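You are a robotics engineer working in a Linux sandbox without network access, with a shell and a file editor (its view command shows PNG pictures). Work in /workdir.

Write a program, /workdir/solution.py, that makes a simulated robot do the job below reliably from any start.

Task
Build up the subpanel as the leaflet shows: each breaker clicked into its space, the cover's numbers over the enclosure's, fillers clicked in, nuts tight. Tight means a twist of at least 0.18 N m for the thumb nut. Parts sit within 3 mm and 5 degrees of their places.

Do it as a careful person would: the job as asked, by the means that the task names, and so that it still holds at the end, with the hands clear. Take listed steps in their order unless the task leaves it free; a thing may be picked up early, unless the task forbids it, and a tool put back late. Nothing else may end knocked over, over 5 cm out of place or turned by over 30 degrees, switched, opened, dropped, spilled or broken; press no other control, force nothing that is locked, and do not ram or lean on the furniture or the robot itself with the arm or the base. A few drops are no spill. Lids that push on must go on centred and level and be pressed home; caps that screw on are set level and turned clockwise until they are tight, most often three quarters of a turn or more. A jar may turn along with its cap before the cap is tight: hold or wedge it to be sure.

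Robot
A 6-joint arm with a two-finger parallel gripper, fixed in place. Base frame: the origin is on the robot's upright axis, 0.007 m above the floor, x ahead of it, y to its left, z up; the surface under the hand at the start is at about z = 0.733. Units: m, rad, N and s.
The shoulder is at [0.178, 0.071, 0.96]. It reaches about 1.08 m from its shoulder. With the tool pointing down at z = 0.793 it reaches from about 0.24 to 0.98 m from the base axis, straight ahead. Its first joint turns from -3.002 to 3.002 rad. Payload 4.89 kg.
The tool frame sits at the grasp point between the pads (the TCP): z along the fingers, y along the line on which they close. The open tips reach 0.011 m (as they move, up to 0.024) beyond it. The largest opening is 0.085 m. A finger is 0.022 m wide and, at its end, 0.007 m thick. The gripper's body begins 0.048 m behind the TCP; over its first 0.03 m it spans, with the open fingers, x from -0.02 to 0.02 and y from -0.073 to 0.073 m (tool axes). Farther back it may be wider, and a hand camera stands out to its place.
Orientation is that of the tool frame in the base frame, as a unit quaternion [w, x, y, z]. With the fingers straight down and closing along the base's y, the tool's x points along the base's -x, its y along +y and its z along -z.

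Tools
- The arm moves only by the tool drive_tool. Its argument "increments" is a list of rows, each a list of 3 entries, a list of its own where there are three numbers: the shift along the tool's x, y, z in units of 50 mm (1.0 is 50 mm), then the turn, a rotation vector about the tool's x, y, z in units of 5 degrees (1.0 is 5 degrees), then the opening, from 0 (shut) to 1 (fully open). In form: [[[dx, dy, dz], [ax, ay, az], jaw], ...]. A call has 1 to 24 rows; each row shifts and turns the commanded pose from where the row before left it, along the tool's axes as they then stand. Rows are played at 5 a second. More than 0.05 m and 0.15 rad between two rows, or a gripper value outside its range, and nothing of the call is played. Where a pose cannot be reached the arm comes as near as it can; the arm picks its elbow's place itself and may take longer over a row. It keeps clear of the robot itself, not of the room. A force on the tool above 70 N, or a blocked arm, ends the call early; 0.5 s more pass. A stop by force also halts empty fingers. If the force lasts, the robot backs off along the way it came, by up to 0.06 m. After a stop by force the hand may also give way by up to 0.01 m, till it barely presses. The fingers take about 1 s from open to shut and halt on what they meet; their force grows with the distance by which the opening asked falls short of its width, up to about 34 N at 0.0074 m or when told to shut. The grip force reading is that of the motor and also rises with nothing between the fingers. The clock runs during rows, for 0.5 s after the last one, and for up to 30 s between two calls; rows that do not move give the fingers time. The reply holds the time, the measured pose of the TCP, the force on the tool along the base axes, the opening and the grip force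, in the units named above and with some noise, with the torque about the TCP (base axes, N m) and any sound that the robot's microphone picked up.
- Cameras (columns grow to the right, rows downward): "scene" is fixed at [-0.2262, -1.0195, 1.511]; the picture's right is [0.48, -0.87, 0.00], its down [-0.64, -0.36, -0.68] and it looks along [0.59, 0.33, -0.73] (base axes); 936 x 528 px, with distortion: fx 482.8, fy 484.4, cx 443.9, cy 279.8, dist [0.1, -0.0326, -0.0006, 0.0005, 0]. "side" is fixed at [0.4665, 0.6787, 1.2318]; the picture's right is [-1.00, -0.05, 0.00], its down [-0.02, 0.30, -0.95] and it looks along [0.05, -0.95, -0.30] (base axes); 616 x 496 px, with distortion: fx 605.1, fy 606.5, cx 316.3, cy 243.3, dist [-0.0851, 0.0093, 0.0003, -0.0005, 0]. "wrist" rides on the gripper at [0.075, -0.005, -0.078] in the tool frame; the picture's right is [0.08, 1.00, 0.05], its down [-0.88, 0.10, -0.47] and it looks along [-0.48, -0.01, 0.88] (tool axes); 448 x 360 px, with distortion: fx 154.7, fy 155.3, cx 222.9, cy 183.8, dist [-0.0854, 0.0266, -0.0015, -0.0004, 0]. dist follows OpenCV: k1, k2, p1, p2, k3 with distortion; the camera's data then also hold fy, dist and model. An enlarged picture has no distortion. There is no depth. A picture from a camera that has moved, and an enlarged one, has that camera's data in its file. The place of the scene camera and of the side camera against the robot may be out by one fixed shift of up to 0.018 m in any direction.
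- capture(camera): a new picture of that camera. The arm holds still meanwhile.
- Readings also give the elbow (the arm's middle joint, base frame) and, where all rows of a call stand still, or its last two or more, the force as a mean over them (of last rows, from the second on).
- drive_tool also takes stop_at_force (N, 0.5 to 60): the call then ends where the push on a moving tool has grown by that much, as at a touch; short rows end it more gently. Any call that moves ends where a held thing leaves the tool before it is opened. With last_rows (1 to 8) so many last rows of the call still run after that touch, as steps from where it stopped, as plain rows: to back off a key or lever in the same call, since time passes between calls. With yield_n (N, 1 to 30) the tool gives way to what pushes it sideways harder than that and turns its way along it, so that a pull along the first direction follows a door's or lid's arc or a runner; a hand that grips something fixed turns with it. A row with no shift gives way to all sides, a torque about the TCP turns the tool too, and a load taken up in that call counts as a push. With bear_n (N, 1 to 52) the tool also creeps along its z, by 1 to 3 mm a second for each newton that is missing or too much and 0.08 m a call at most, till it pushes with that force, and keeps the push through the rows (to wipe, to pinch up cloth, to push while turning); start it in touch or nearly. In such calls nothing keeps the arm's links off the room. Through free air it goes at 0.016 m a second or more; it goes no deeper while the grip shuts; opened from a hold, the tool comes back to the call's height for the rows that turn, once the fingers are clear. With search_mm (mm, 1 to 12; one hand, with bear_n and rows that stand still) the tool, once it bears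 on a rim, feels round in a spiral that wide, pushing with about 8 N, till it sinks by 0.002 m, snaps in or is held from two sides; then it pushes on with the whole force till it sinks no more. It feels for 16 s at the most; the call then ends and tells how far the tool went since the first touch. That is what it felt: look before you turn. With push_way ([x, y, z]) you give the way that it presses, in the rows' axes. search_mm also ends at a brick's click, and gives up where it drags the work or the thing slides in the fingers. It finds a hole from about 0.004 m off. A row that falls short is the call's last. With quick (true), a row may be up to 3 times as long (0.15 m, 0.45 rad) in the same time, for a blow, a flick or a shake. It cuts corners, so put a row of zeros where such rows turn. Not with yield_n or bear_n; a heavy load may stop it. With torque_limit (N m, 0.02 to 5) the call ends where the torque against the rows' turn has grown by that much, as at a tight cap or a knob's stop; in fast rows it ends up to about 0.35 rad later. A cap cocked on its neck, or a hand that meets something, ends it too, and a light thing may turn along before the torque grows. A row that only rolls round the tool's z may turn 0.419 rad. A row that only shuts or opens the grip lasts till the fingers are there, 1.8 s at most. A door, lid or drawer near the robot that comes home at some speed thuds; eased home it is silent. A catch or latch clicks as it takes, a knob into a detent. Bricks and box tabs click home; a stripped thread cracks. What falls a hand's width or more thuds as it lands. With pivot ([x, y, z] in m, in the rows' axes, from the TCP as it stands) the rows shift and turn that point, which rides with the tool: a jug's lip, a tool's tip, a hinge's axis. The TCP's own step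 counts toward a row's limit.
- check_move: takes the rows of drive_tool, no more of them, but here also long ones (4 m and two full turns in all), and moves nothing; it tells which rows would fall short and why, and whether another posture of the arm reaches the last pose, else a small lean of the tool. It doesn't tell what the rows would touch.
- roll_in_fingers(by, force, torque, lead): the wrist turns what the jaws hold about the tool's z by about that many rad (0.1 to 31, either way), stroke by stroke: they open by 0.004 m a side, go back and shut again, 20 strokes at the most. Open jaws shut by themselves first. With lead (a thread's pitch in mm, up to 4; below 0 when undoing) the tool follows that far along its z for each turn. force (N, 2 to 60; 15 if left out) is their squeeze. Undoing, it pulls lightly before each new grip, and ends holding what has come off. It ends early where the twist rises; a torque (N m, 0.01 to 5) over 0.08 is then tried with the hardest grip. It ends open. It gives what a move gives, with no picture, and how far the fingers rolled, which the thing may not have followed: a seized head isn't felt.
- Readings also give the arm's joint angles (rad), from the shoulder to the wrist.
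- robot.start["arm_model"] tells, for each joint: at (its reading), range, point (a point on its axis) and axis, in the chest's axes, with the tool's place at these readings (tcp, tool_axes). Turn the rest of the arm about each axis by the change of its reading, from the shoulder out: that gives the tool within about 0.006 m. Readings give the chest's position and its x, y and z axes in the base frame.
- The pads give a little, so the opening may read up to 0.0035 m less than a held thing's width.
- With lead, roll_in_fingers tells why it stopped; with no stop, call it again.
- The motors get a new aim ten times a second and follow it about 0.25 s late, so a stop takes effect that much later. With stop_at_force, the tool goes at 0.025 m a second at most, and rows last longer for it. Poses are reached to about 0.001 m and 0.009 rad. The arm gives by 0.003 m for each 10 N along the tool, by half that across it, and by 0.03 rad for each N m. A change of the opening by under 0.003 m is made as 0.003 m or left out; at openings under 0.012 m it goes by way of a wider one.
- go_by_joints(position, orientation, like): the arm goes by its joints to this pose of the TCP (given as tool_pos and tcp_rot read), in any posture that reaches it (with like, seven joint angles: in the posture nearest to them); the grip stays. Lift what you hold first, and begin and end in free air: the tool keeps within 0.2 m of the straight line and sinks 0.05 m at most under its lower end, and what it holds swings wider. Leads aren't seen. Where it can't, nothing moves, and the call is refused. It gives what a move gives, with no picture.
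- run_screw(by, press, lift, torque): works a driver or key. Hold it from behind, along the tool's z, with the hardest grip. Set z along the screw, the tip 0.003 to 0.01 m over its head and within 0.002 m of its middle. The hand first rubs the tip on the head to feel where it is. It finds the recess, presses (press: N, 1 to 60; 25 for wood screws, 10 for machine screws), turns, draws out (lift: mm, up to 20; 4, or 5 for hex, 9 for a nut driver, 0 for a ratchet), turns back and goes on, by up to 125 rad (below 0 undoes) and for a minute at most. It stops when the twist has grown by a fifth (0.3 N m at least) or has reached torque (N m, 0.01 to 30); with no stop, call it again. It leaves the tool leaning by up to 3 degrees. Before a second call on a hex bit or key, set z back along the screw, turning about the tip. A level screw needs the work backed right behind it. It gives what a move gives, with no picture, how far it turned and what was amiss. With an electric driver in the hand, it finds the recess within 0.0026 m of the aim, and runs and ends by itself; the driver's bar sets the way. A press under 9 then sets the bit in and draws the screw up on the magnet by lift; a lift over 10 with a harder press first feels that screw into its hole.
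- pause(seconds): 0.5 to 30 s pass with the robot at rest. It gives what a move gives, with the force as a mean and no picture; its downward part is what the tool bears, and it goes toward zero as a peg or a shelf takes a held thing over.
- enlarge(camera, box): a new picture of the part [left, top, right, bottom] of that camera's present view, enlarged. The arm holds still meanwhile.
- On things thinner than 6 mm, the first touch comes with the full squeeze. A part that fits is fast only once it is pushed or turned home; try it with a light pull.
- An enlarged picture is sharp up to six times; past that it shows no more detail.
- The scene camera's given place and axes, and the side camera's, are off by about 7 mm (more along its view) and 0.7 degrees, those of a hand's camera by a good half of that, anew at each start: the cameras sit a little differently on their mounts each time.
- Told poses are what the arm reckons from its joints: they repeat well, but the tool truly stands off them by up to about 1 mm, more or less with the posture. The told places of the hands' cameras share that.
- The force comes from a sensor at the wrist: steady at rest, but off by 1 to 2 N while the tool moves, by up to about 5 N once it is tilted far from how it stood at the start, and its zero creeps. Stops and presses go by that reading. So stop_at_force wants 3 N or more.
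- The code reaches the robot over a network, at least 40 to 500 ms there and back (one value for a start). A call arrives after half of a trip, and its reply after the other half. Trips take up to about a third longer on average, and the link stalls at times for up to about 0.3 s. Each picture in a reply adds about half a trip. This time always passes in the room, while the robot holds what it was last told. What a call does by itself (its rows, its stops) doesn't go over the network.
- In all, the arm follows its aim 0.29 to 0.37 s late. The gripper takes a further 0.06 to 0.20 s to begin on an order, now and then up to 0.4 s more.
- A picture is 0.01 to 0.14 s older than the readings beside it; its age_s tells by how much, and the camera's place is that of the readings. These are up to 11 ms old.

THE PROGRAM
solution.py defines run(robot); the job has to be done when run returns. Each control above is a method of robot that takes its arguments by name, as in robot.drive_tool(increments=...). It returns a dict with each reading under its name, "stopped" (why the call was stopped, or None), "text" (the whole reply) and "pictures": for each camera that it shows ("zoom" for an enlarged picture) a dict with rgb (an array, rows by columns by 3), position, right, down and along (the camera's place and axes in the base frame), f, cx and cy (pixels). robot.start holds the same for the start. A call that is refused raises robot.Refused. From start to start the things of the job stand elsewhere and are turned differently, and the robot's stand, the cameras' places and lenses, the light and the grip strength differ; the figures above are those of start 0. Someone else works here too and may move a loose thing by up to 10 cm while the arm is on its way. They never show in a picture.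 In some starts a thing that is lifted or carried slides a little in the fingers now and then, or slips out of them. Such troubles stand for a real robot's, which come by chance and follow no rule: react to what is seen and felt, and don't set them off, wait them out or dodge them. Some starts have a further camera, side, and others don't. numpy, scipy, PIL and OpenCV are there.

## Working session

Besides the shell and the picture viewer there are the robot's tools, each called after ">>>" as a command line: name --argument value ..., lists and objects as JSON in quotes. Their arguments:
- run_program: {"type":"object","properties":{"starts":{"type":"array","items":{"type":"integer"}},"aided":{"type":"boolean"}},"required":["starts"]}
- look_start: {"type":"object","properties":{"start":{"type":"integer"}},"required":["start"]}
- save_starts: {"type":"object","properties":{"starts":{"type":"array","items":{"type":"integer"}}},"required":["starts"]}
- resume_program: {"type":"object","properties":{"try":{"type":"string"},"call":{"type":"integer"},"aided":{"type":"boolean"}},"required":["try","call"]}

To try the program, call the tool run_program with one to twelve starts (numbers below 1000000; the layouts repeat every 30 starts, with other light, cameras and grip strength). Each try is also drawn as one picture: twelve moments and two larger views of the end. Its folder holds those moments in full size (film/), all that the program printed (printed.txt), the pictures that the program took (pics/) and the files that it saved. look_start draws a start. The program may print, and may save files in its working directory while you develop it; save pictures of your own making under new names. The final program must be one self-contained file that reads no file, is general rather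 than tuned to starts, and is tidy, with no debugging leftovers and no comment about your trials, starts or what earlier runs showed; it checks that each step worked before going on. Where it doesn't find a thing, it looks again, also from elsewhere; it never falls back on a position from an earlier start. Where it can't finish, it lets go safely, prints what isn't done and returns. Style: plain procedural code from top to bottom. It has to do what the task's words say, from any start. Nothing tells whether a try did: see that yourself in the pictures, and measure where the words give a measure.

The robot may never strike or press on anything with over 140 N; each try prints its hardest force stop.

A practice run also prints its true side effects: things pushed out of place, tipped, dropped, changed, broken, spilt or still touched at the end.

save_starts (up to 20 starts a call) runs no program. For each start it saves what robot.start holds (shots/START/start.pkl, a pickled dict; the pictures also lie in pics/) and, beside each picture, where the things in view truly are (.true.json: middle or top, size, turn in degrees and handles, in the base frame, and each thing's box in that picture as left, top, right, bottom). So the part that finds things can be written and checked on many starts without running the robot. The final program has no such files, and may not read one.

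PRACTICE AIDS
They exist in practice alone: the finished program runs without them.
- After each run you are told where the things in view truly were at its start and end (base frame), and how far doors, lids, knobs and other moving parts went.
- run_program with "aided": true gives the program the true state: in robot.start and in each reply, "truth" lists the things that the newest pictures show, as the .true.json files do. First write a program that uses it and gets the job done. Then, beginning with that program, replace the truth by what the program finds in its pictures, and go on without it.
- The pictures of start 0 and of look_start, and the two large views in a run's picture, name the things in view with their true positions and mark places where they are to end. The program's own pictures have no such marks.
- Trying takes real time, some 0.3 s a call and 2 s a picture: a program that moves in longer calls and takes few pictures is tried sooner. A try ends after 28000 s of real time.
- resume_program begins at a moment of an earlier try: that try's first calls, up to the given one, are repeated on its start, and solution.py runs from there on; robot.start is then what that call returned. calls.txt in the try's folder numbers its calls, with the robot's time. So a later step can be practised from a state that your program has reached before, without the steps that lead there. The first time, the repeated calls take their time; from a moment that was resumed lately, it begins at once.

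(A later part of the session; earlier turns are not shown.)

>>> run_program --starts '[20,21,22,23,24,25,26,27,28,29,3,4]' --aided true

```text
start 20: the program ran to its end; ended at 2554 s after 1133 calls; force stops 1, the hardest at 117 N; side effects: none; picture: runs/019_start20/film.png
truly, at the start (base frame, m): subpanel enclosure middle [0.841, -0.286, 0.772], turned -79.0 degrees; subpanel cover middle [0.88, -0.631, 0.745], turned -7.0 degrees; green breaker middle [0.96, 0.006, 0.758], turned 136.0 degrees; red breaker middle [0.79, -0.062, 0.769], turned -62.0 degrees; red breaker middle [0.675, 0.13, 0.745], turned 109.0 degrees; blue breaker middle [0.657, -0.124, 0.745], turned 31.0 degrees; yellow breaker middle [0.96, -0.1, 0.745], turned -179.0 degrees; yellow breaker middle [0.798, 0.022, 0.745], turned -149.0 degrees; blue breaker middle [0.809, 0.224, 0.745], turned 2.0 degrees; red breaker middle [0.648, 0.018, 0.745], turned -77.0 degrees; blue breaker middle [0.96, 0.2, 0.745], turned 48.0 degrees; filler plate middle [0.71, 0.261, 0.743], turned 106.0 degrees; filler plate middle [0.675, -0.45, 0.743], turned -171.0 degrees; thumb nut middle [0.647, -0.215, 0.74], turned 115.0 degrees; thumb nut middle [0.791, 0.153, 0.74], turned 137.0 degrees; thumb nut middle [0.689, -0.254, 0.74], turned -79.0 degrees
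truly, at the end (base frame, m): subpanel enclosure middle [0.796, -0.247, 0.772], turned -89.0 degrees; subpanel cover middle [0.796, -0.246, 0.806], turned -89.0 degrees; green breaker middle [0.794, -0.121, 0.777], turned -89.0 degrees; red breaker middle [0.795, -0.159, 0.777], turned -89.0 degrees; red breaker middle [0.796, -0.31, 0.777], turned -89.0 degrees; blue breaker middle [0.795, -0.209, 0.777], turned -89.0 degrees; yellow breaker middle [0.796, -0.234, 0.777], turned -89.0 degrees; yellow breaker middle [0.796, -0.259, 0.777], turned -89.0 degrees; blue breaker middle [0.797, -0.335, 0.777], turned -89.0 degrees; red breaker middle [0.795, -0.184, 0.777], turned -89.0 degrees; blue breaker middle [0.796, -0.284, 0.777], turned -89.0 degrees; filler plate middle [0.798, -0.384, 0.802], turned 90.0 degrees; filler plate middle [0.798, -0.359, 0.802], turned -90.0 degrees; thumb nut middle [0.857, -0.411, 0.803], turned -167.0 degrees; thumb nut middle [0.853, -0.081, 0.803], turned -7.0 degrees; thumb nut middle [0.734, -0.082, 0.803], turned -26.0 degrees
Not done: []

start 21: the program ran to its end; ended at 938 s after 405 calls; force stops 0; side effects: none; picture: runs/019_start21/film.png
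truly, at the start (base frame, m): subpanel enclosure middle [0.753, -0.265, 0.79], turned -103.0 degrees; subpanel cover middle [0.687, -0.668, 0.762], turned -14.0 degrees; green breaker middle [0.943, -0.14, 0.776], turned -149.0 degrees; red breaker middle [0.809, -0.027, 0.762], turned -59.0 degrees; red breaker middle [0.897, 0.217, 0.762], turned 29.0 degrees; blue breaker middle [0.917, 0.052, 0.762], turned -138.0 degrees; yellow breaker middle [0.708, 0.248, 0.762], turned 20.0 degrees; yellow breaker middle [1.013, 0.079, 0.762], turned 59.0 degrees; blue breaker middle [0.654, 0.126, 0.762], turned -142.0 degrees; red breaker middle [0.852, 0.136, 0.762], turned -129.0 degrees; blue breaker middle [0.703, -0.018, 0.762], turned -58.0 degrees; filler plate middle [0.779, 0.154, 0.759], turned 171.0 degrees; filler plate middle [0.9, -0.256, 0.759], turned -105.0 degrees; thumb nut middle [0.542, -0.239, 0.756], turned -142.0 degrees; thumb nut middle [0.604, -0.143, 0.756], turned -98.0 degrees; thumb nut middle [0.571, -0.491, 0.756], turned -52.0 degrees
truly, at the end (base frame, m): subpanel enclosure middle [0.753, -0.265, 0.79], turned -103.0 degrees; subpanel cover middle [0.687, -0.668, 0.762], turned -14.0 degrees; green breaker middle [0.943, -0.14, 0.776], turned -149.0 degrees; red breaker middle [0.809, -0.027, 0.762], turned -59.0 degrees; red breaker middle [0.897, 0.217, 0.762], turned 29.0 degrees; blue breaker middle [0.917, 0.052, 0.762], turned -138.0 degrees; yellow breaker middle [0.708, 0.248, 0.762], turned 20.0 degrees; yellow breaker middle [1.013, 0.079, 0.762], turned 59.0 degrees; blue breaker middle [0.654, 0.126, 0.762], turned -142.0 degrees; red breaker middle [0.852, 0.136, 0.762], turned -129.0 degrees; blue breaker middle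 [0.703, -0.018, 0.762], turned -58.0 degrees; filler plate middle [0.779, 0.154, 0.759], turned 171.0 degrees; filler plate middle [0.9, -0.256, 0.759], turned -105.0 degrees; thumb nut middle [0.542, -0.239, 0.756], turned -142.0 degrees; thumb nut middle [0.604, -0.143, 0.756], turned -98.0 degrees; thumb nut middle [0.571, -0.491, 0.756], turned -52.0 degrees
Not done: ['green', 'red', 'red', 'blue', 'yellow', 'yellow', 'blue', 'red', 'blue', 'cover', 'filler', 'filler', 'nut',

start 22: the program ran to its end; ended at 497 s after 336 calls; force stops 0; side effects: none; picture: runs/019_start22/film.png
truly, at the start (base frame, m): subpanel enclosure middle [0.778, -0.058, 0.786], turned -112.0 degrees; subpanel cover middle [0.769, -0.51, 0.76], turned -29.0 degrees; green breaker middle [0.876, 0.353, 0.772], turned -135.0 degrees; red breaker middle [0.77, 0.346, 0.76], turned 47.0 degrees; red breaker middle [0.568, 0.119, 0.76], turned -103.0 degrees; blue breaker middle [0.733, 0.218, 0.76], turned -60.0 degrees; yellow breaker middle [0.531, -0.001, 0.76], turned 137.0 degrees; yellow breaker middle [0.66, 0.367, 0.76], turned 145.0 degrees; blue breaker middle [0.542, 0.384, 0.76], turned -9.0 degrees; red breaker middle [0.863, 0.194, 0.76], turned -98.0 degrees; blue breaker middle [0.602, 0.242, 0.76], turned 38.0 degrees; filler plate middle [0.703, -0.288, 0.758], turned 141.0 degrees; filler plate middle [0.6, -0.254, 0.758], turned -66.0 degrees; thumb nut middle [0.525, 0.257, 0.755], turned -140.0 degrees; thumb nut middle [0.834, -0.278, 0.755], turned -77.0 degrees; thumb nut middle [0.532, -0.114, 0.755], turned 123.0 degrees
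truly, at the end (base frame, m): subpanel enclosure middle [0.778, -0.058, 0.786], turned -112.0 degrees; subpanel cover middle [0.769, -0.51, 0.76], turned -29.0 degrees; green breaker middle [0.876, 0.353, 0.772], turned -135.0 degrees; red breaker middle [0.77, 0.346, 0.76], turned 47.0 degrees; red breaker middle [0.568, 0.119, 0.76], turned -103.0 degrees; blue breaker middle [0.733, 0.218, 0.76], turned -60.0 degrees; yellow breaker middle [0.531, -0.001, 0.76], turned 137.0 degrees; yellow breaker middle [0.66, 0.367, 0.76], turned 145.0 degrees; blue breaker middle [0.542, 0.384, 0.76], turned -9.0 degrees; red breaker middle [0.863, 0.194, 0.76], turned -98.0 degrees; blue breaker middle [0.602, 0.242, 0.76], turned 38.0 degrees; filler plate middle [0.703, -0.288, 0.758], turned 141.0 degrees; filler plate middle [0.6, -0.254, 0.758], turned -66.0 degrees; thumb nut middle [0.525, 0.257, 0.755], turned -140.0 degrees; thumb nut middle [0.834, -0.278, 0.755], turned -77.0 degrees; thumb nut middle [0.532, -0.114, 0.755], turned 123.0 degrees
Not done: []

start 23: the program ran to its end; ended at 531 s after 337 calls; force stops 0; side effects: none; picture: runs/019_start23/film.png
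truly, at the start (base frame, m): subpanel enclosure middle [0.731, -0.204, 0.781], turned -96.0 degrees; subpanel cover middle [0.759, -0.6, 0.754], turned 6.0 degrees; green breaker middle [0.853, 0.035, 0.767], turned 80.0 degrees; red breaker middle [0.721, 0.035, 0.754], turned 33.0 degrees; red breaker middle [0.605, 0.012, 0.754], turned 82.0 degrees; blue breaker middle [0.931, 0.176, 0.754], turned -156.0 degrees; yellow breaker middle [0.554, -0.177, 0.754], turned -136.0 degrees; yellow breaker middle [0.687, 0.164, 0.754], turned 3.0 degrees; blue breaker middle [0.792, 0.205, 0.754], turned -89.0 degrees; red breaker middle [0.591, 0.231, 0.754], turned -120.0 degrees; blue breaker middle [0.559, 0.099, 0.754], turned 75.0 degrees; filler plate middle [0.854, -0.17, 0.752], turned -6.0 degrees; filler plate middle [0.885, -0.078, 0.752], turned 153.0 degrees; thumb nut middle [0.626, -0.444, 0.749], turned -126.0 degrees; thumb nut middle [0.532, -0.345, 0.749], turned -176.0 degrees; thumb nut middle [0.537, -0.416, 0.749], turned 129.0 degrees
truly, at the end (base frame, m): subpanel enclosure middle [0.731, -0.204, 0.781], turned -96.0 degrees; subpanel cover middle [0.759, -0.6, 0.754], turned 6.0 degrees; green breaker middle [0.853, 0.035, 0.767], turned 80.0 degrees; red breaker middle [0.721, 0.035, 0.754], turned 33.0 degrees; red breaker middle [0.605, 0.012, 0.754], turned 82.0 degrees; blue breaker middle [0.931, 0.176, 0.754], turned -156.0 degrees; yellow breaker middle [0.554, -0.177, 0.754], turned -136.0 degrees; yellow breaker middle [0.687, 0.164, 0.754], turned 3.0 degrees; blue breaker middle [0.792, 0.205, 0.754], turned -89.0 degrees; red breaker middle [0.591, 0.231, 0.754], turned -120.0 degrees; blue breaker middle [0.559, 0.099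, 0.754], turned 75.0 degrees; filler plate middle [0.854, -0.17, 0.752], turned -6.0 degrees; filler plate middle [0.885, -0.078, 0.752], turned 153.0 degrees; thumb nut middle [0.626, -0.444, 0.749], turned -126.0 degrees; thumb nut middle [0.532, -0.345, 0.749], turned -176.0 degrees; thumb nut middle [0.537, -0.416, 0.749], turned 129.0 degrees
Not done: []

start 24: the program ran to its end; ended at 2165 s after 883 calls; force stops 0; side effects: none; picture: runs/019_start24/film.png
truly, at the start (base frame, m): subpanel enclosure middle [0.748, -0.069, 0.782], turned -84.0 degrees; subpanel cover middle [0.984, -0.395, 0.755], turned -171.0 degrees; green breaker middle [0.793, 0.289, 0.779], turned -69.0 degrees; red breaker middle [0.648, 0.245, 0.755], turned -81.0 degrees; red breaker middle [0.784, 0.398, 0.755], turned 80.0 degrees; blue breaker middle [0.921, 0.385, 0.755], turned -7.0 degrees; yellow breaker middle [0.557, 0.124, 0.779], turned -64.0 degrees; yellow breaker middle [0.65, 0.368, 0.755], turned 40.0 degrees; blue breaker middle [0.542, 0.349, 0.755], turned -68.0 degrees; red breaker middle [0.818, 0.199, 0.755], turned -119.0 degrees; blue breaker middle [0.518, 0.202, 0.755], turned -54.0 degrees; filler plate middle [0.908, 0.093, 0.753], turned -168.0 degrees; filler plate middle [0.819, -0.282, 0.753], turned -73.0 degrees; thumb nut middle [0.748, 0.23, 0.75], turned 169.0 degrees; thumb nut middle [0.573, -0.163, 0.75], turned -42.0 degrees; thumb nut middle [0.516, 0.074, 0.75], turned -25.0 degrees
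truly, at the end (base frame, m): subpanel enclosure middle [0.753, -0.071, 0.782], turned -85.0 degrees; subpanel cover middle [0.753, -0.071, 0.816], turned -85.0 degrees; green breaker middle [0.742, 0.053, 0.787], turned -85.0 degrees; red breaker middle [0.747, -0.009, 0.787], turned -85.0 degrees; red breaker middle [0.758, -0.133, 0.787], turned -85.0 degrees; blue breaker middle [0.76, -0.157, 0.787], turned -85.0 degrees; yellow breaker middle [0.752, -0.058, 0.787], turned -85.0 degrees; yellow breaker middle [0.754, -0.083, 0.787], turned -85.0 degrees; blue breaker middle [0.756, -0.108, 0.787], turned -85.0 degrees; red breaker middle [0.745, 0.016, 0.787], turned -85.0 degrees; blue breaker middle [0.749, -0.033, 0.787], turned -85.0 degrees; filler plate middle [0.763, -0.183, 0.811], turned 95.0 degrees; filler plate middle [0.765, -0.208, 0.811], turned -85.0 degrees; thumb nut middle [0.797, 0.098, 0.813], turned -74.0 degrees; thumb nut middle [0.826, -0.228, 0.813], turned 110.0 degrees; thumb nut middle [0.709, -0.239, 0.813], turned 90.0 degrees
Not done: []

start 25: the program ran to its end; ended at 707 s after 340 calls; force stops 0; side effects: none; picture: runs/019_start25/film.png
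truly, at the start (base frame, m): subpanel enclosure middle [0.741, -0.317, 0.774], turned -103.0 degrees; subpanel cover middle [0.619, -0.731, 0.745], turned -91.0 degrees; green breaker middle [0.851, -0.016, 0.759], turned 122.0 degrees; red breaker middle [0.748, -0.038, 0.745], turned -113.0 degrees; red breaker middle [0.645, 0.163, 0.745], turned -112.0 degrees; blue breaker middle [0.909, 0.084, 0.745], turned -34.0 degrees; yellow breaker middle [0.595, -0.08, 0.745], turned 79.0 degrees; yellow breaker middle [0.644, 0.037, 0.745], turned 41.0 degrees; blue breaker middle [0.566, 0.012, 0.745], turned -172.0 degrees; red breaker middle [0.915, -0.126, 0.745], turned 137.0 degrees; blue breaker middle [0.962, -0.038, 0.745], turned 71.0 degrees; filler plate middle [0.577, -0.291, 0.743], turned 143.0 degrees; filler plate middle [0.612, -0.207, 0.743], turned -60.0 degrees; thumb nut middle [0.745, 0.08, 0.74], turned -168.0 degrees; thumb nut middle [0.668, -0.041, 0.74], turned -26.0 degrees; thumb nut middle [0.509, -0.369, 0.74], turned -162.0 degrees
truly, at the end (base frame, m): subpanel enclosure middle [0.741, -0.317, 0.774], turned -103.0 degrees; subpanel cover middle [0.619, -0.731, 0.745], turned -91.0 degrees; green breaker middle [0.851, -0.016, 0.759], turned 122.0 degrees; red breaker middle [0.748, -0.038, 0.745], turned -113.0 degrees; red breaker middle [0.645, 0.163, 0.745], turned -112.0 degrees; blue breaker middle [0.909, 0.084, 0.745], turned -34.0 degrees; yellow breaker middle [0.595, -0.08, 0.745], turned 79.0 degrees; yellow breaker middle [0.644, 0.037, 0.745], turned 41.0 degrees; blue breaker middle [0.566, 0.012, 0.745], turned -172.0 degrees; red breaker middle [0.915, -0.126, 0.745], turned 137.0 degrees; blue breaker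 middle [0.962, -0.038, 0.745], turned 71.0 degrees; filler plate middle [0.577, -0.291, 0.743], turned 143.0 degrees; filler plate middle [0.612, -0.207, 0.743], turned -60.0 degrees; thumb nut middle [0.745, 0.08, 0.74], turned -168.0 degrees; thumb nut middle [0.668, -0.041, 0.74], turned -26.0 degrees; thumb nut middle [0.509, -0.369, 0.74], turned -162.0 degrees
Not done: ['green', 'red', 'red', 'blue', 'yellow', 'yellow', 'blue', 'red', 'blue', 'cover', 'filler', 'filler', 'nut',

start 26: the program ran to its end; ended at 2262 s after 922 calls; force stops 0; side effects: none; picture: runs/019_start26/film.png
truly, at the start (base frame, m): subpanel enclosure middle [0.742, -0.348, 0.782], turned -99.0 degrees; subpanel cover middle [0.649, -0.748, 0.755], turned 25.0 degrees; green breaker middle [0.976, -0.109, 0.768], turned -35.0 degrees; red breaker middle [0.612, -0.093, 0.755], turned -38.0 degrees; red breaker middle [0.912, -0.226, 0.755], turned 37.0 degrees; blue breaker middle [0.713, 0.029, 0.755], turned -61.0 degrees; yellow breaker middle [0.684, -0.113, 0.779], turned -35.0 degrees; yellow breaker middle [0.82, 0.165, 0.755], turned 76.0 degrees; blue breaker middle [0.828, -0.057, 0.755], turned -70.0 degrees; red breaker middle [0.603, -0.275, 0.755], turned -95.0 degrees; blue breaker middle [0.704, 0.203, 0.755], turned -99.0 degrees; filler plate middle [0.506, -0.418, 0.753], turned 30.0 degrees; filler plate middle [0.532, -0.244, 0.753], turned 59.0 degrees; thumb nut middle [0.975, -0.223, 0.75], turned 96.0 degrees; thumb nut middle [0.848, -0.375, 0.75], turned -60.0 degrees; thumb nut middle [0.587, -0.414, 0.75], turned 99.0 degrees
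truly, at the end (base frame, m): subpanel enclosure middle [0.742, -0.349, 0.782], turned -100.0 degrees; subpanel cover middle [0.742, -0.35, 0.817], turned -100.0 degrees; green breaker middle [0.763, -0.224, 0.787], turned -100.0 degrees; red breaker middle [0.731, -0.412, 0.787], turned -99.0 degrees; red breaker middle [0.757, -0.261, 0.787], turned -100.0 degrees; blue breaker middle [0.735, -0.387, 0.787], turned -100.0 degrees; yellow breaker middle [0.744, -0.337, 0.787], turned -100.0 degrees; yellow breaker middle [0.74, -0.362, 0.787], turned -100.0 degrees; blue breaker middle [0.748, -0.312, 0.787], turned -100.0 degrees; red breaker middle [0.752, -0.286, 0.787], turned -100.0 degrees; blue breaker middle [0.727, -0.437, 0.787], turned -99.0 degrees; filler plate middle [0.718, -0.488, 0.812], turned 80.0 degrees; filler plate middle [0.722, -0.462, 0.812], turned -100.0 degrees; thumb nut middle [0.655, -0.504, 0.814], turned 48.0 degrees; thumb nut middle [0.71, -0.174, 0.814], turned 170.0 degrees; thumb nut middle [0.773, -0.524, 0.814], turned -32.0 degrees
Not done: []

start 27: the program did not end by itself; ended at 289 s after 135 calls; force stops 0; side effects: none; picture: runs/019_start27/film.png
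truly, at the start (base frame, m): subpanel enclosure middle [0.908, -0.165, 0.775], turned -87.0 degrees; subpanel cover middle [0.827, -0.49, 0.75], turned 156.0 degrees; green breaker middle [1.044, 0.227, 0.762], turned -136.0 degrees; red breaker middle [0.821, 0.104, 0.75], turned -114.0 degrees; red breaker middle [0.797, 0.357, 0.75], turned 47.0 degrees; blue breaker middle [0.714, 0.195, 0.75], turned 119.0 degrees; yellow breaker middle [0.621, -0.107, 0.75], turned 15.0 degrees; yellow breaker middle [0.963, 0.089, 0.75], turned 62.0 degrees; blue breaker middle [0.686, 0.329, 0.75], turned -42.0 degrees; red breaker middle [0.71, -0.003, 0.75], turned 138.0 degrees; blue breaker middle [0.929, 0.249, 0.75], turned 57.0 degrees; filler plate middle [0.706, -0.159, 0.748], turned 13.0 degrees; filler plate middle [0.73, -0.086, 0.748], turned -2.0 degrees; thumb nut middle [0.706, 0.072, 0.745], turned -174.0 degrees; thumb nut middle [0.646, 0.264, 0.745], turned -120.0 degrees; thumb nut middle [0.644, 0.063, 0.745], turned 53.0 degrees
truly, at the end (base frame, m): subpanel enclosure middle [0.908, -0.165, 0.775], turned -87.0 degrees; subpanel cover middle [0.827, -0.49, 0.75], turned 156.0 degrees; green breaker middle [0.905, -0.074, 0.78], turned 3.0 degrees; red breaker middle [0.821, 0.104, 0.75], turned -114.0 degrees; red breaker middle [0.797, 0.357, 0.75], turned 47.0 degrees; blue breaker middle [0.714, 0.195, 0.75], turned 119.0 degrees; yellow breaker middle [0.621, -0.107, 0.75], turned 15.0 degrees; yellow breaker middle [0.963, 0.089, 0.75], turned 62.0 degrees; blue breaker middle [0.686, 0.329, 0.75], turned -42.0 degrees; red breaker middle [0.71, -0.003, 0.75], turned 138.0 degrees; blue breaker middle [0.929, 0.249, 0.75], turned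 57.0 degrees; filler plate middle [0.706, -0.159, 0.748], turned 13.0 degrees; filler plate middle [0.73, -0.086, 0.748], turned -2.0 degrees; thumb nut middle [0.706, 0.072, 0.745], turned -174.0 degrees; thumb nut middle [0.646, 0.264, 0.745], turned -120.0 degrees; thumb nut middle [0.644, 0.063, 0.745], turned 53.0 degrees

start 28: the program ran to its end; ended at 2296 s after 1081 calls; force stops 0; side effects: none; picture: runs/019_start28/film.png
truly, at the start (base frame, m): subpanel enclosure middle [0.777, -0.029, 0.772], turned -84.0 degrees; subpanel cover middle [0.896, -0.352, 0.746], turned 25.0 degrees; green breaker middle [0.612, 0.185, 0.758], turned 57.0 degrees; red breaker middle [0.648, 0.321, 0.746], turned -115.0 degrees; red breaker middle [0.623, 0.034, 0.746], turned 71.0 degrees; blue breaker middle [0.466, 0.449, 0.746], turned 174.0 degrees; yellow breaker middle [0.911, 0.118, 0.746], turned 46.0 degrees; yellow breaker middle [0.781, 0.443, 0.746], turned -117.0 degrees; blue breaker middle [0.574, 0.422, 0.746], turned 26.0 degrees; red breaker middle [0.84, 0.336, 0.746], turned -62.0 degrees; blue breaker middle [0.833, 0.228, 0.746], turned 84.0 degrees; filler plate middle [0.647, 0.427, 0.744], turned -157.0 degrees; filler plate middle [0.532, 0.223, 0.744], turned -69.0 degrees; thumb nut middle [0.957, -0.091, 0.741], turned -147.0 degrees; thumb nut middle [0.642, -0.16, 0.741], turned 10.0 degrees; thumb nut middle [0.679, -0.172, 0.741], turned -27.0 degrees
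truly, at the end (base frame, m): subpanel enclosure middle [0.782, -0.026, 0.772], turned -83.0 degrees; subpanel cover middle [0.782, -0.027, 0.806], turned -83.0 degrees; green breaker middle [0.768, 0.096, 0.777], turned -83.0 degrees; red breaker middle [0.775, 0.035, 0.777], turned -83.0 degrees; red breaker middle [0.772, 0.059, 0.777], turned -83.0 degrees; blue breaker middle [0.792, -0.111, 0.777], turned -83.0 degrees; yellow breaker middle [0.781, -0.014, 0.777], turned -83.0 degrees; yellow breaker middle [0.784, -0.038, 0.777], turned -84.0 degrees; blue breaker middle [0.787, -0.063, 0.777], turned -84.0 degrees; red breaker middle [0.789, -0.087, 0.777], turned -83.0 degrees; blue breaker middle [0.778, 0.011, 0.777], turned -83.0 degrees; filler plate middle [0.798, -0.161, 0.801], turned 97.0 degrees; filler plate middle [0.795, -0.137, 0.801], turned -83.0 degrees; thumb nut middle [0.706, 0.127, 0.803], turned -170.0 degrees; thumb nut middle [0.743, -0.193, 0.803], turned 144.0 degrees; thumb nut middle [0.859, -0.18, 0.803], turned 118.0 degrees
Not done: []

start 29: the program ran to its end; ended at 3102 s after 1428 calls; force stops 0; side effects: sp breaker5 on the floor; sp breaker8 was dropped, not set down; picture: runs/019_start29/film.png
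truly, at the start (base frame, m): subpanel enclosure middle [0.749, -0.3, 0.769], turned -110.0 degrees; subpanel cover middle [0.669, -0.711, 0.744], turned -136.0 degrees; green breaker middle [0.847, 0.221, 0.756], turned -172.0 degrees; red breaker middle [0.622, -0.101, 0.744], turned -38.0 degrees; red breaker middle [0.571, 0.149, 0.744], turned 25.0 degrees; blue breaker middle [0.723, 0.116, 0.744], turned 76.0 degrees; yellow breaker middle [0.973, 0.101, 0.744], turned -130.0 degrees; yellow breaker middle [0.641, 0.303, 0.744], turned 142.0 degrees; blue breaker middle [0.9, -0.321, 0.744], turned 82.0 degrees; red breaker middle [0.838, -0.08, 0.744], turned -136.0 degrees; blue breaker middle [0.677, 0.016, 0.744], turned 41.0 degrees; filler plate middle [0.59, 0.03, 0.742], turned 170.0 degrees; filler plate middle [0.539, -0.37, 0.742], turned 112.0 degrees; thumb nut middle [0.595, -0.407, 0.739], turned 18.0 degrees; thumb nut middle [0.526, -0.135, 0.739], turned -84.0 degrees; thumb nut middle [0.534, -0.216, 0.739], turned -68.0 degrees
truly, at the end (base frame, m): subpanel enclosure middle [0.748, -0.301, 0.769], turned -110.0 degrees; subpanel cover middle [0.669, -0.711, 0.744], turned -136.0 degrees; green breaker middle [0.79, -0.188, 0.775], turned -111.0 degrees; red breaker middle [0.769, -0.244, 0.775], turned -110.0 degrees; red breaker middle [0.571, 0.149, 0.744], turned 25.0 degrees; blue breaker middle [0.723, 0.116, 0.744], turned 76.0 degrees; yellow breaker middle [0.752, -0.289, 0.775], turned -110.0 degrees; yellow breaker middle [0.333, -0.081, 0.004], turned 166.0 degrees; blue breaker middle [0.834, -0.206, 0.782], turned -20.0 degrees; red breaker middle [0.778, -0.222, 0.775], turned -110.0 degrees; blue breaker middle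 [0.761, -0.267, 0.775], turned -111.0 degrees; filler plate middle [0.59, 0.03, 0.742], turned 170.0 degrees; filler plate middle [0.539, -0.37, 0.742], turned 112.0 degrees; thumb nut middle [0.595, -0.407, 0.739], turned 18.0 degrees; thumb nut middle [0.54, -0.1, 0.739], turned -89.0 degrees; thumb nut middle [0.534, -0.216, 0.739], turned -68.0 degrees
Not done: ['yellow', 'blue', 'red', 'blue', 'cover', 'filler', 'filler', 'nut', 'nut', 'nut', 'nut']

start 3: the program ran to its end; ended at 3974 s after 1777 calls; force stops 0; side effects: sp nut3 was turned back after it was tightened; picture: runs/019_start3/film.png
truly, at the start (base frame, m): subpanel enclosure middle [0.804, -0.018, 0.777], turned 98.0 degrees; subpanel cover middle [0.882, -0.415, 0.752], turned 56.0 degrees; green breaker middle [0.449, 0.455, 0.764], turned 2.0 degrees; red breaker middle [0.761, 0.414, 0.752], turned -170.0 degrees; red breaker middle [0.552, 0.273, 0.752], turned 29.0 degrees; blue breaker middle [0.558, 0.47, 0.752], turned 113.0 degrees; yellow breaker middle [0.595, 0.047, 0.752], turned 72.0 degrees; yellow breaker middle [0.687, 0.314, 0.752], turned 82.0 degrees; blue breaker middle [0.665, 0.53, 0.752], turned 123.0 degrees; red breaker middle [0.69, 0.208, 0.752], turned 134.0 degrees; blue breaker middle [0.566, 0.164, 0.752], turned -177.0 degrees; filler plate middle [0.532, -0.07, 0.75], turned -16.0 degrees; filler plate middle [0.641, -0.211, 0.75], turned -109.0 degrees; thumb nut middle [0.649, 0.402, 0.747], turned 104.0 degrees; thumb nut middle [0.829, 0.214, 0.747], turned 39.0 degrees; thumb nut middle [0.534, 0.382, 0.747], turned 128.0 degrees
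truly, at the end (base frame, m): subpanel enclosure middle [0.849, 0.149, 0.787], turned 130.0 degrees; subpanel cover middle [0.851, 0.147, 0.82], turned 129.0 degrees; green breaker middle [0.926, 0.057, 0.785], turned 130.0 degrees; red breaker middle [0.811, 0.195, 0.796], turned 130.0 degrees; red breaker middle [0.888, 0.103, 0.789], turned 130.0 degrees; blue breaker middle [0.827, 0.176, 0.795], turned 130.0 degrees; yellow breaker middle [0.857, 0.14, 0.792], turned 130.0 degrees; yellow breaker middle [0.842, 0.158, 0.793], turned 130.0 degrees; blue breaker middle [0.796, 0.213, 0.798], turned 129.0 degrees; red breaker middle [0.903, 0.084, 0.788], turned 130.0 degrees; blue breaker middle [0.873, 0.121, 0.79], turned 130.0 degrees; filler plate middle [0.768, 0.249, 0.823], turned -51.0 degrees; filler plate middle [0.783, 0.231, 0.822], turned 129.0 degrees; thumb nut middle [0.707, 0.233, 0.827], turned -52.0 degrees; thumb nut middle [0.995, 0.063, 0.808], turned -129.0 degrees; thumb nut middle [0.791, 0.18, 0.747], turned 122.0 degrees
Not done: ['nut', 'nut']

start 4: the program ran to its end; ended at 2753 s after 1436 calls; force stops 0; side effects: none; picture: runs/019_start4/film.png
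truly, at the start (base frame, m): subpanel enclosure middle [0.59, 0.162, 0.776], turned -57.0 degrees; subpanel cover middle [0.764, -0.193, 0.748], turned 35.0 degrees; green breaker middle [0.549, 0.454, 0.761], turned -108.0 degrees; red breaker middle [0.64, 0.373, 0.748], turned 68.0 degrees; red breaker middle [0.417, 0.477, 0.748], turned 143.0 degrees; blue breaker middle [0.341, 0.242, 0.748], turned -2.0 degrees; yellow breaker middle [0.664, 0.575, 0.748], turned 133.0 degrees; yellow breaker middle [0.459, 0.372, 0.748], turned -6.0 degrees; blue breaker middle [0.263, 0.403, 0.748], turned 121.0 degrees; red breaker middle [0.22, 0.511, 0.748], turned 68.0 degrees; blue breaker middle [0.5, 0.557, 0.748], turned -11.0 degrees; filler plate middle [0.45, 0.045, 0.745], turned 68.0 degrees; filler plate middle [0.713, 0.214, 0.745], turned 38.0 degrees; thumb nut middle [0.674, -0.034, 0.742], turned 142.0 degrees; thumb nut middle [0.767, 0.231, 0.742], turned -175.0 degrees; thumb nut middle [0.491, -0.019, 0.742], turned 110.0 degrees
truly, at the end (base frame, m): subpanel enclosure middle [0.59, 0.162, 0.776], turned -57.0 degrees; subpanel cover middle [0.59, 0.161, 0.813], turned -57.0 degrees; green breaker middle [0.518, 0.275, 0.782], turned -57.0 degrees; red breaker middle [0.54, 0.241, 0.782], turned -58.0 degrees; red breaker middle [0.626, 0.106, 0.782], turned -58.0 degrees; blue breaker middle [0.568, 0.196, 0.782], turned -58.0 degrees; yellow breaker middle [0.597, 0.151, 0.782], turned -58.0 degrees; yellow breaker middle [0.583, 0.174, 0.782], turned -57.0 degrees; blue breaker middle [0.64, 0.084, 0.782], turned -57.0 degrees; red breaker middle [0.554, 0.219, 0.782], turned -58.0 degrees; blue breaker middle [0.612, 0.129, 0.782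], turned -58.0 degrees; filler plate middle [0.655, 0.06, 0.808], turned 122.0 degrees; filler plate middle [0.673, 0.035, 0.799], turned -147.0 degrees; thumb nut middle [0.674, -0.034, 0.742], turned 142.0 degrees; thumb nut middle [0.767, 0.231, 0.742], turned -175.0 degrees; thumb nut middle [0.491, -0.019, 0.742], turned 110.0 degrees
Not done: ['filler', 'nut', 'nut', 'nut', 'nut']
```

```bash
cd /workdir; ls src dev v; wc -l src/*; ls runs | tail -15
```

```text
dev:
collect.py
common.py
drop.py
mech1.py
mech2.py
mech3.py
mech4.py
stock.py
trace.py

src:
00_head.py
10_geom.py
15_shapes.py
20_arm.py
22_grips.py
25_colour.py
30_edges.py
35_search.py
40_move.py
42_room.py
45_cam.py
50_find.py
52_scene.py
55_fallen.py
60_plan.py
65_handle.py
70_fit.py
80_rescue.py
90_run.py

v:
L0.npy
a.jpg
b.jpg
big1.py
cal0.py
cal1.pkl
cal1.py
cal4.npy
cal4_6.npy
cal4_8.npy
col1.py
col2.py
col3.py
col4.py
core.py
dims.py
e1.py
e2.py
e3.py
e4.py
e5.py
e6.py
e7.py
e8.py
ed.py
f.sh
fd.py
fd2.py
ff.py
fing.py
fl.py
fp.py
ft.py
fv.py
la.py
lf0.py
lf1.py
lf2.py
lf3.py
lf4.py
lf5.py
lo.py
m0.jpg
m1.jpg
m2.jpg
m3.jpg
m4.jpg
meas1.py
meas2.py
meas3.py
meas4.py
mh.py
mont.py
mp.py
names.py
nu.py
plan.py
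pm.py
s1.txt
show1.py
sim.py
sm1.py
st.py
st0.py
st1.py
st2.py
studs.pkl
td.py
tg.py
truth.py
util.py
w1.py
why.sh
   19 src/00_head.py
   71 src/10_geom.py
   76 src/15_shapes.py
   86 src/20_arm.py
   34 src/22_grips.py
   38 src/25_colour.py
  163 src/30_edges.py
  113 src/35_search.py
   60 src/40_move.py
   84 src/42_room.py
   51 src/45_cam.py
  189 src/50_find.py
  173 src/52_scene.py
  115 src/55_fallen.py
  112 src/60_plan.py
  129 src/65_handle.py
  140 src/70_fit.py
   74 src/80_rescue.py
   31 src/90_run.py
 1758 total
018_start19
018_start8
018_start9
019_start20
019_start21
019_start22
019_start23
019_start24
019_start25
019_start26
019_start27
019_start28
019_start29
019_start3
019_start4
```

```bash
cd /workdir; for k in 21 22 23 25 27; do echo "== $k"; ls runs/019_start$k; grep Trouble runs/019_start$k/log.txt | head -12; tail -5 runs/019_start$k/printed.txt | cut -c1-300; done
```

```text
== 21
calls.txt
film
film.png
log.txt
moves.txt
pics
printed.txt
solution.py
views.pkl
  120 PRINT Trouble with the green: no way to grip it was found
  199 PRINT Trouble with the green: no way to grip it was found
  322 PRINT Trouble with the green: no way to grip it was found
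  407 PRINT Trouble with the green: no way to grip it was found
  536 PRINT Trouble with the green: no way to grip it was found
  751 PRINT Trouble with the green: no way to grip it was found
  932 PRINT Trouble with the green: no way to grip it was found
Not done: ['green', 'red', 'red', 'blue', 'yellow', 'yellow', 'blue', 'red', 'blue', 'cover', 'filler', 'filler', 'nut',
== 22
calls.txt
film
film.png
log.txt
moves.txt
pics
printed.txt
solution.py
views.pkl
   59 PRINT Trouble with the survey: the camera could not be calibrated on the enclosure
  128 PRINT Trouble with the survey: the camera could not be calibrated on the enclosure
  200 PRINT Trouble with the survey: the camera could not be calibrated on the enclosure
  270 PRINT Trouble with the survey: the camera could not be calibrated on the enclosure
  341 PRINT Trouble with the survey: the camera could not be calibrated on the enclosure
  411 PRINT Trouble with the survey: the camera could not be calibrated on the enclosure
  487 PRINT Trouble with the survey: the camera could not be calibrated on the enclosure
Not done: []
== 23
calls.txt
film
film.png
log.txt
moves.txt
pics
printed.txt
solution.py
views.pkl
   61 PRINT Trouble with the survey: the camera could not be calibrated on the enclosure
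  135 PRINT Trouble with the survey: the camera could not be calibrated on the enclosure
  210 PRINT Trouble with the survey: the camera could not be calibrated on the enclosure
  286 PRINT Trouble with the survey: the camera could not be calibrated on the enclosure
  363 PRINT Trouble with the survey: the camera could not be calibrated on the enclosure
  443 PRINT Trouble with the survey: the camera could not be calibrated on the enclosure
  521 PRINT Trouble with the survey: the camera could not be calibrated on the enclosure
Not done: []
== 25
calls.txt
film
film.png
log.txt
moves.txt
pics
printed.txt
solution.py
views.pkl
  111 PRINT Trouble with the green: no way to grip it was found
  185 PRINT Trouble with the green: no way to grip it was found
  302 PRINT Trouble with the green: no way to grip it was found
  380 PRINT Trouble with the green: no way to grip it was found
  500 PRINT Trouble with the green: no way to grip it was found
  580 PRINT Trouble with the green: no way to grip it was found
  701 PRINT Trouble with the green: no way to grip it was found
Not done: ['green', 'red', 'red', 'blue', 'yellow', 'yellow', 'blue', 'red', 'blue', 'cover', 'filler', 'filler', 'nut',
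== 27
calls.txt
film
film.png
log.txt
moves.txt
pics
printed.txt
solution.py
  164 PRINT Trouble with the green: forced drop
```

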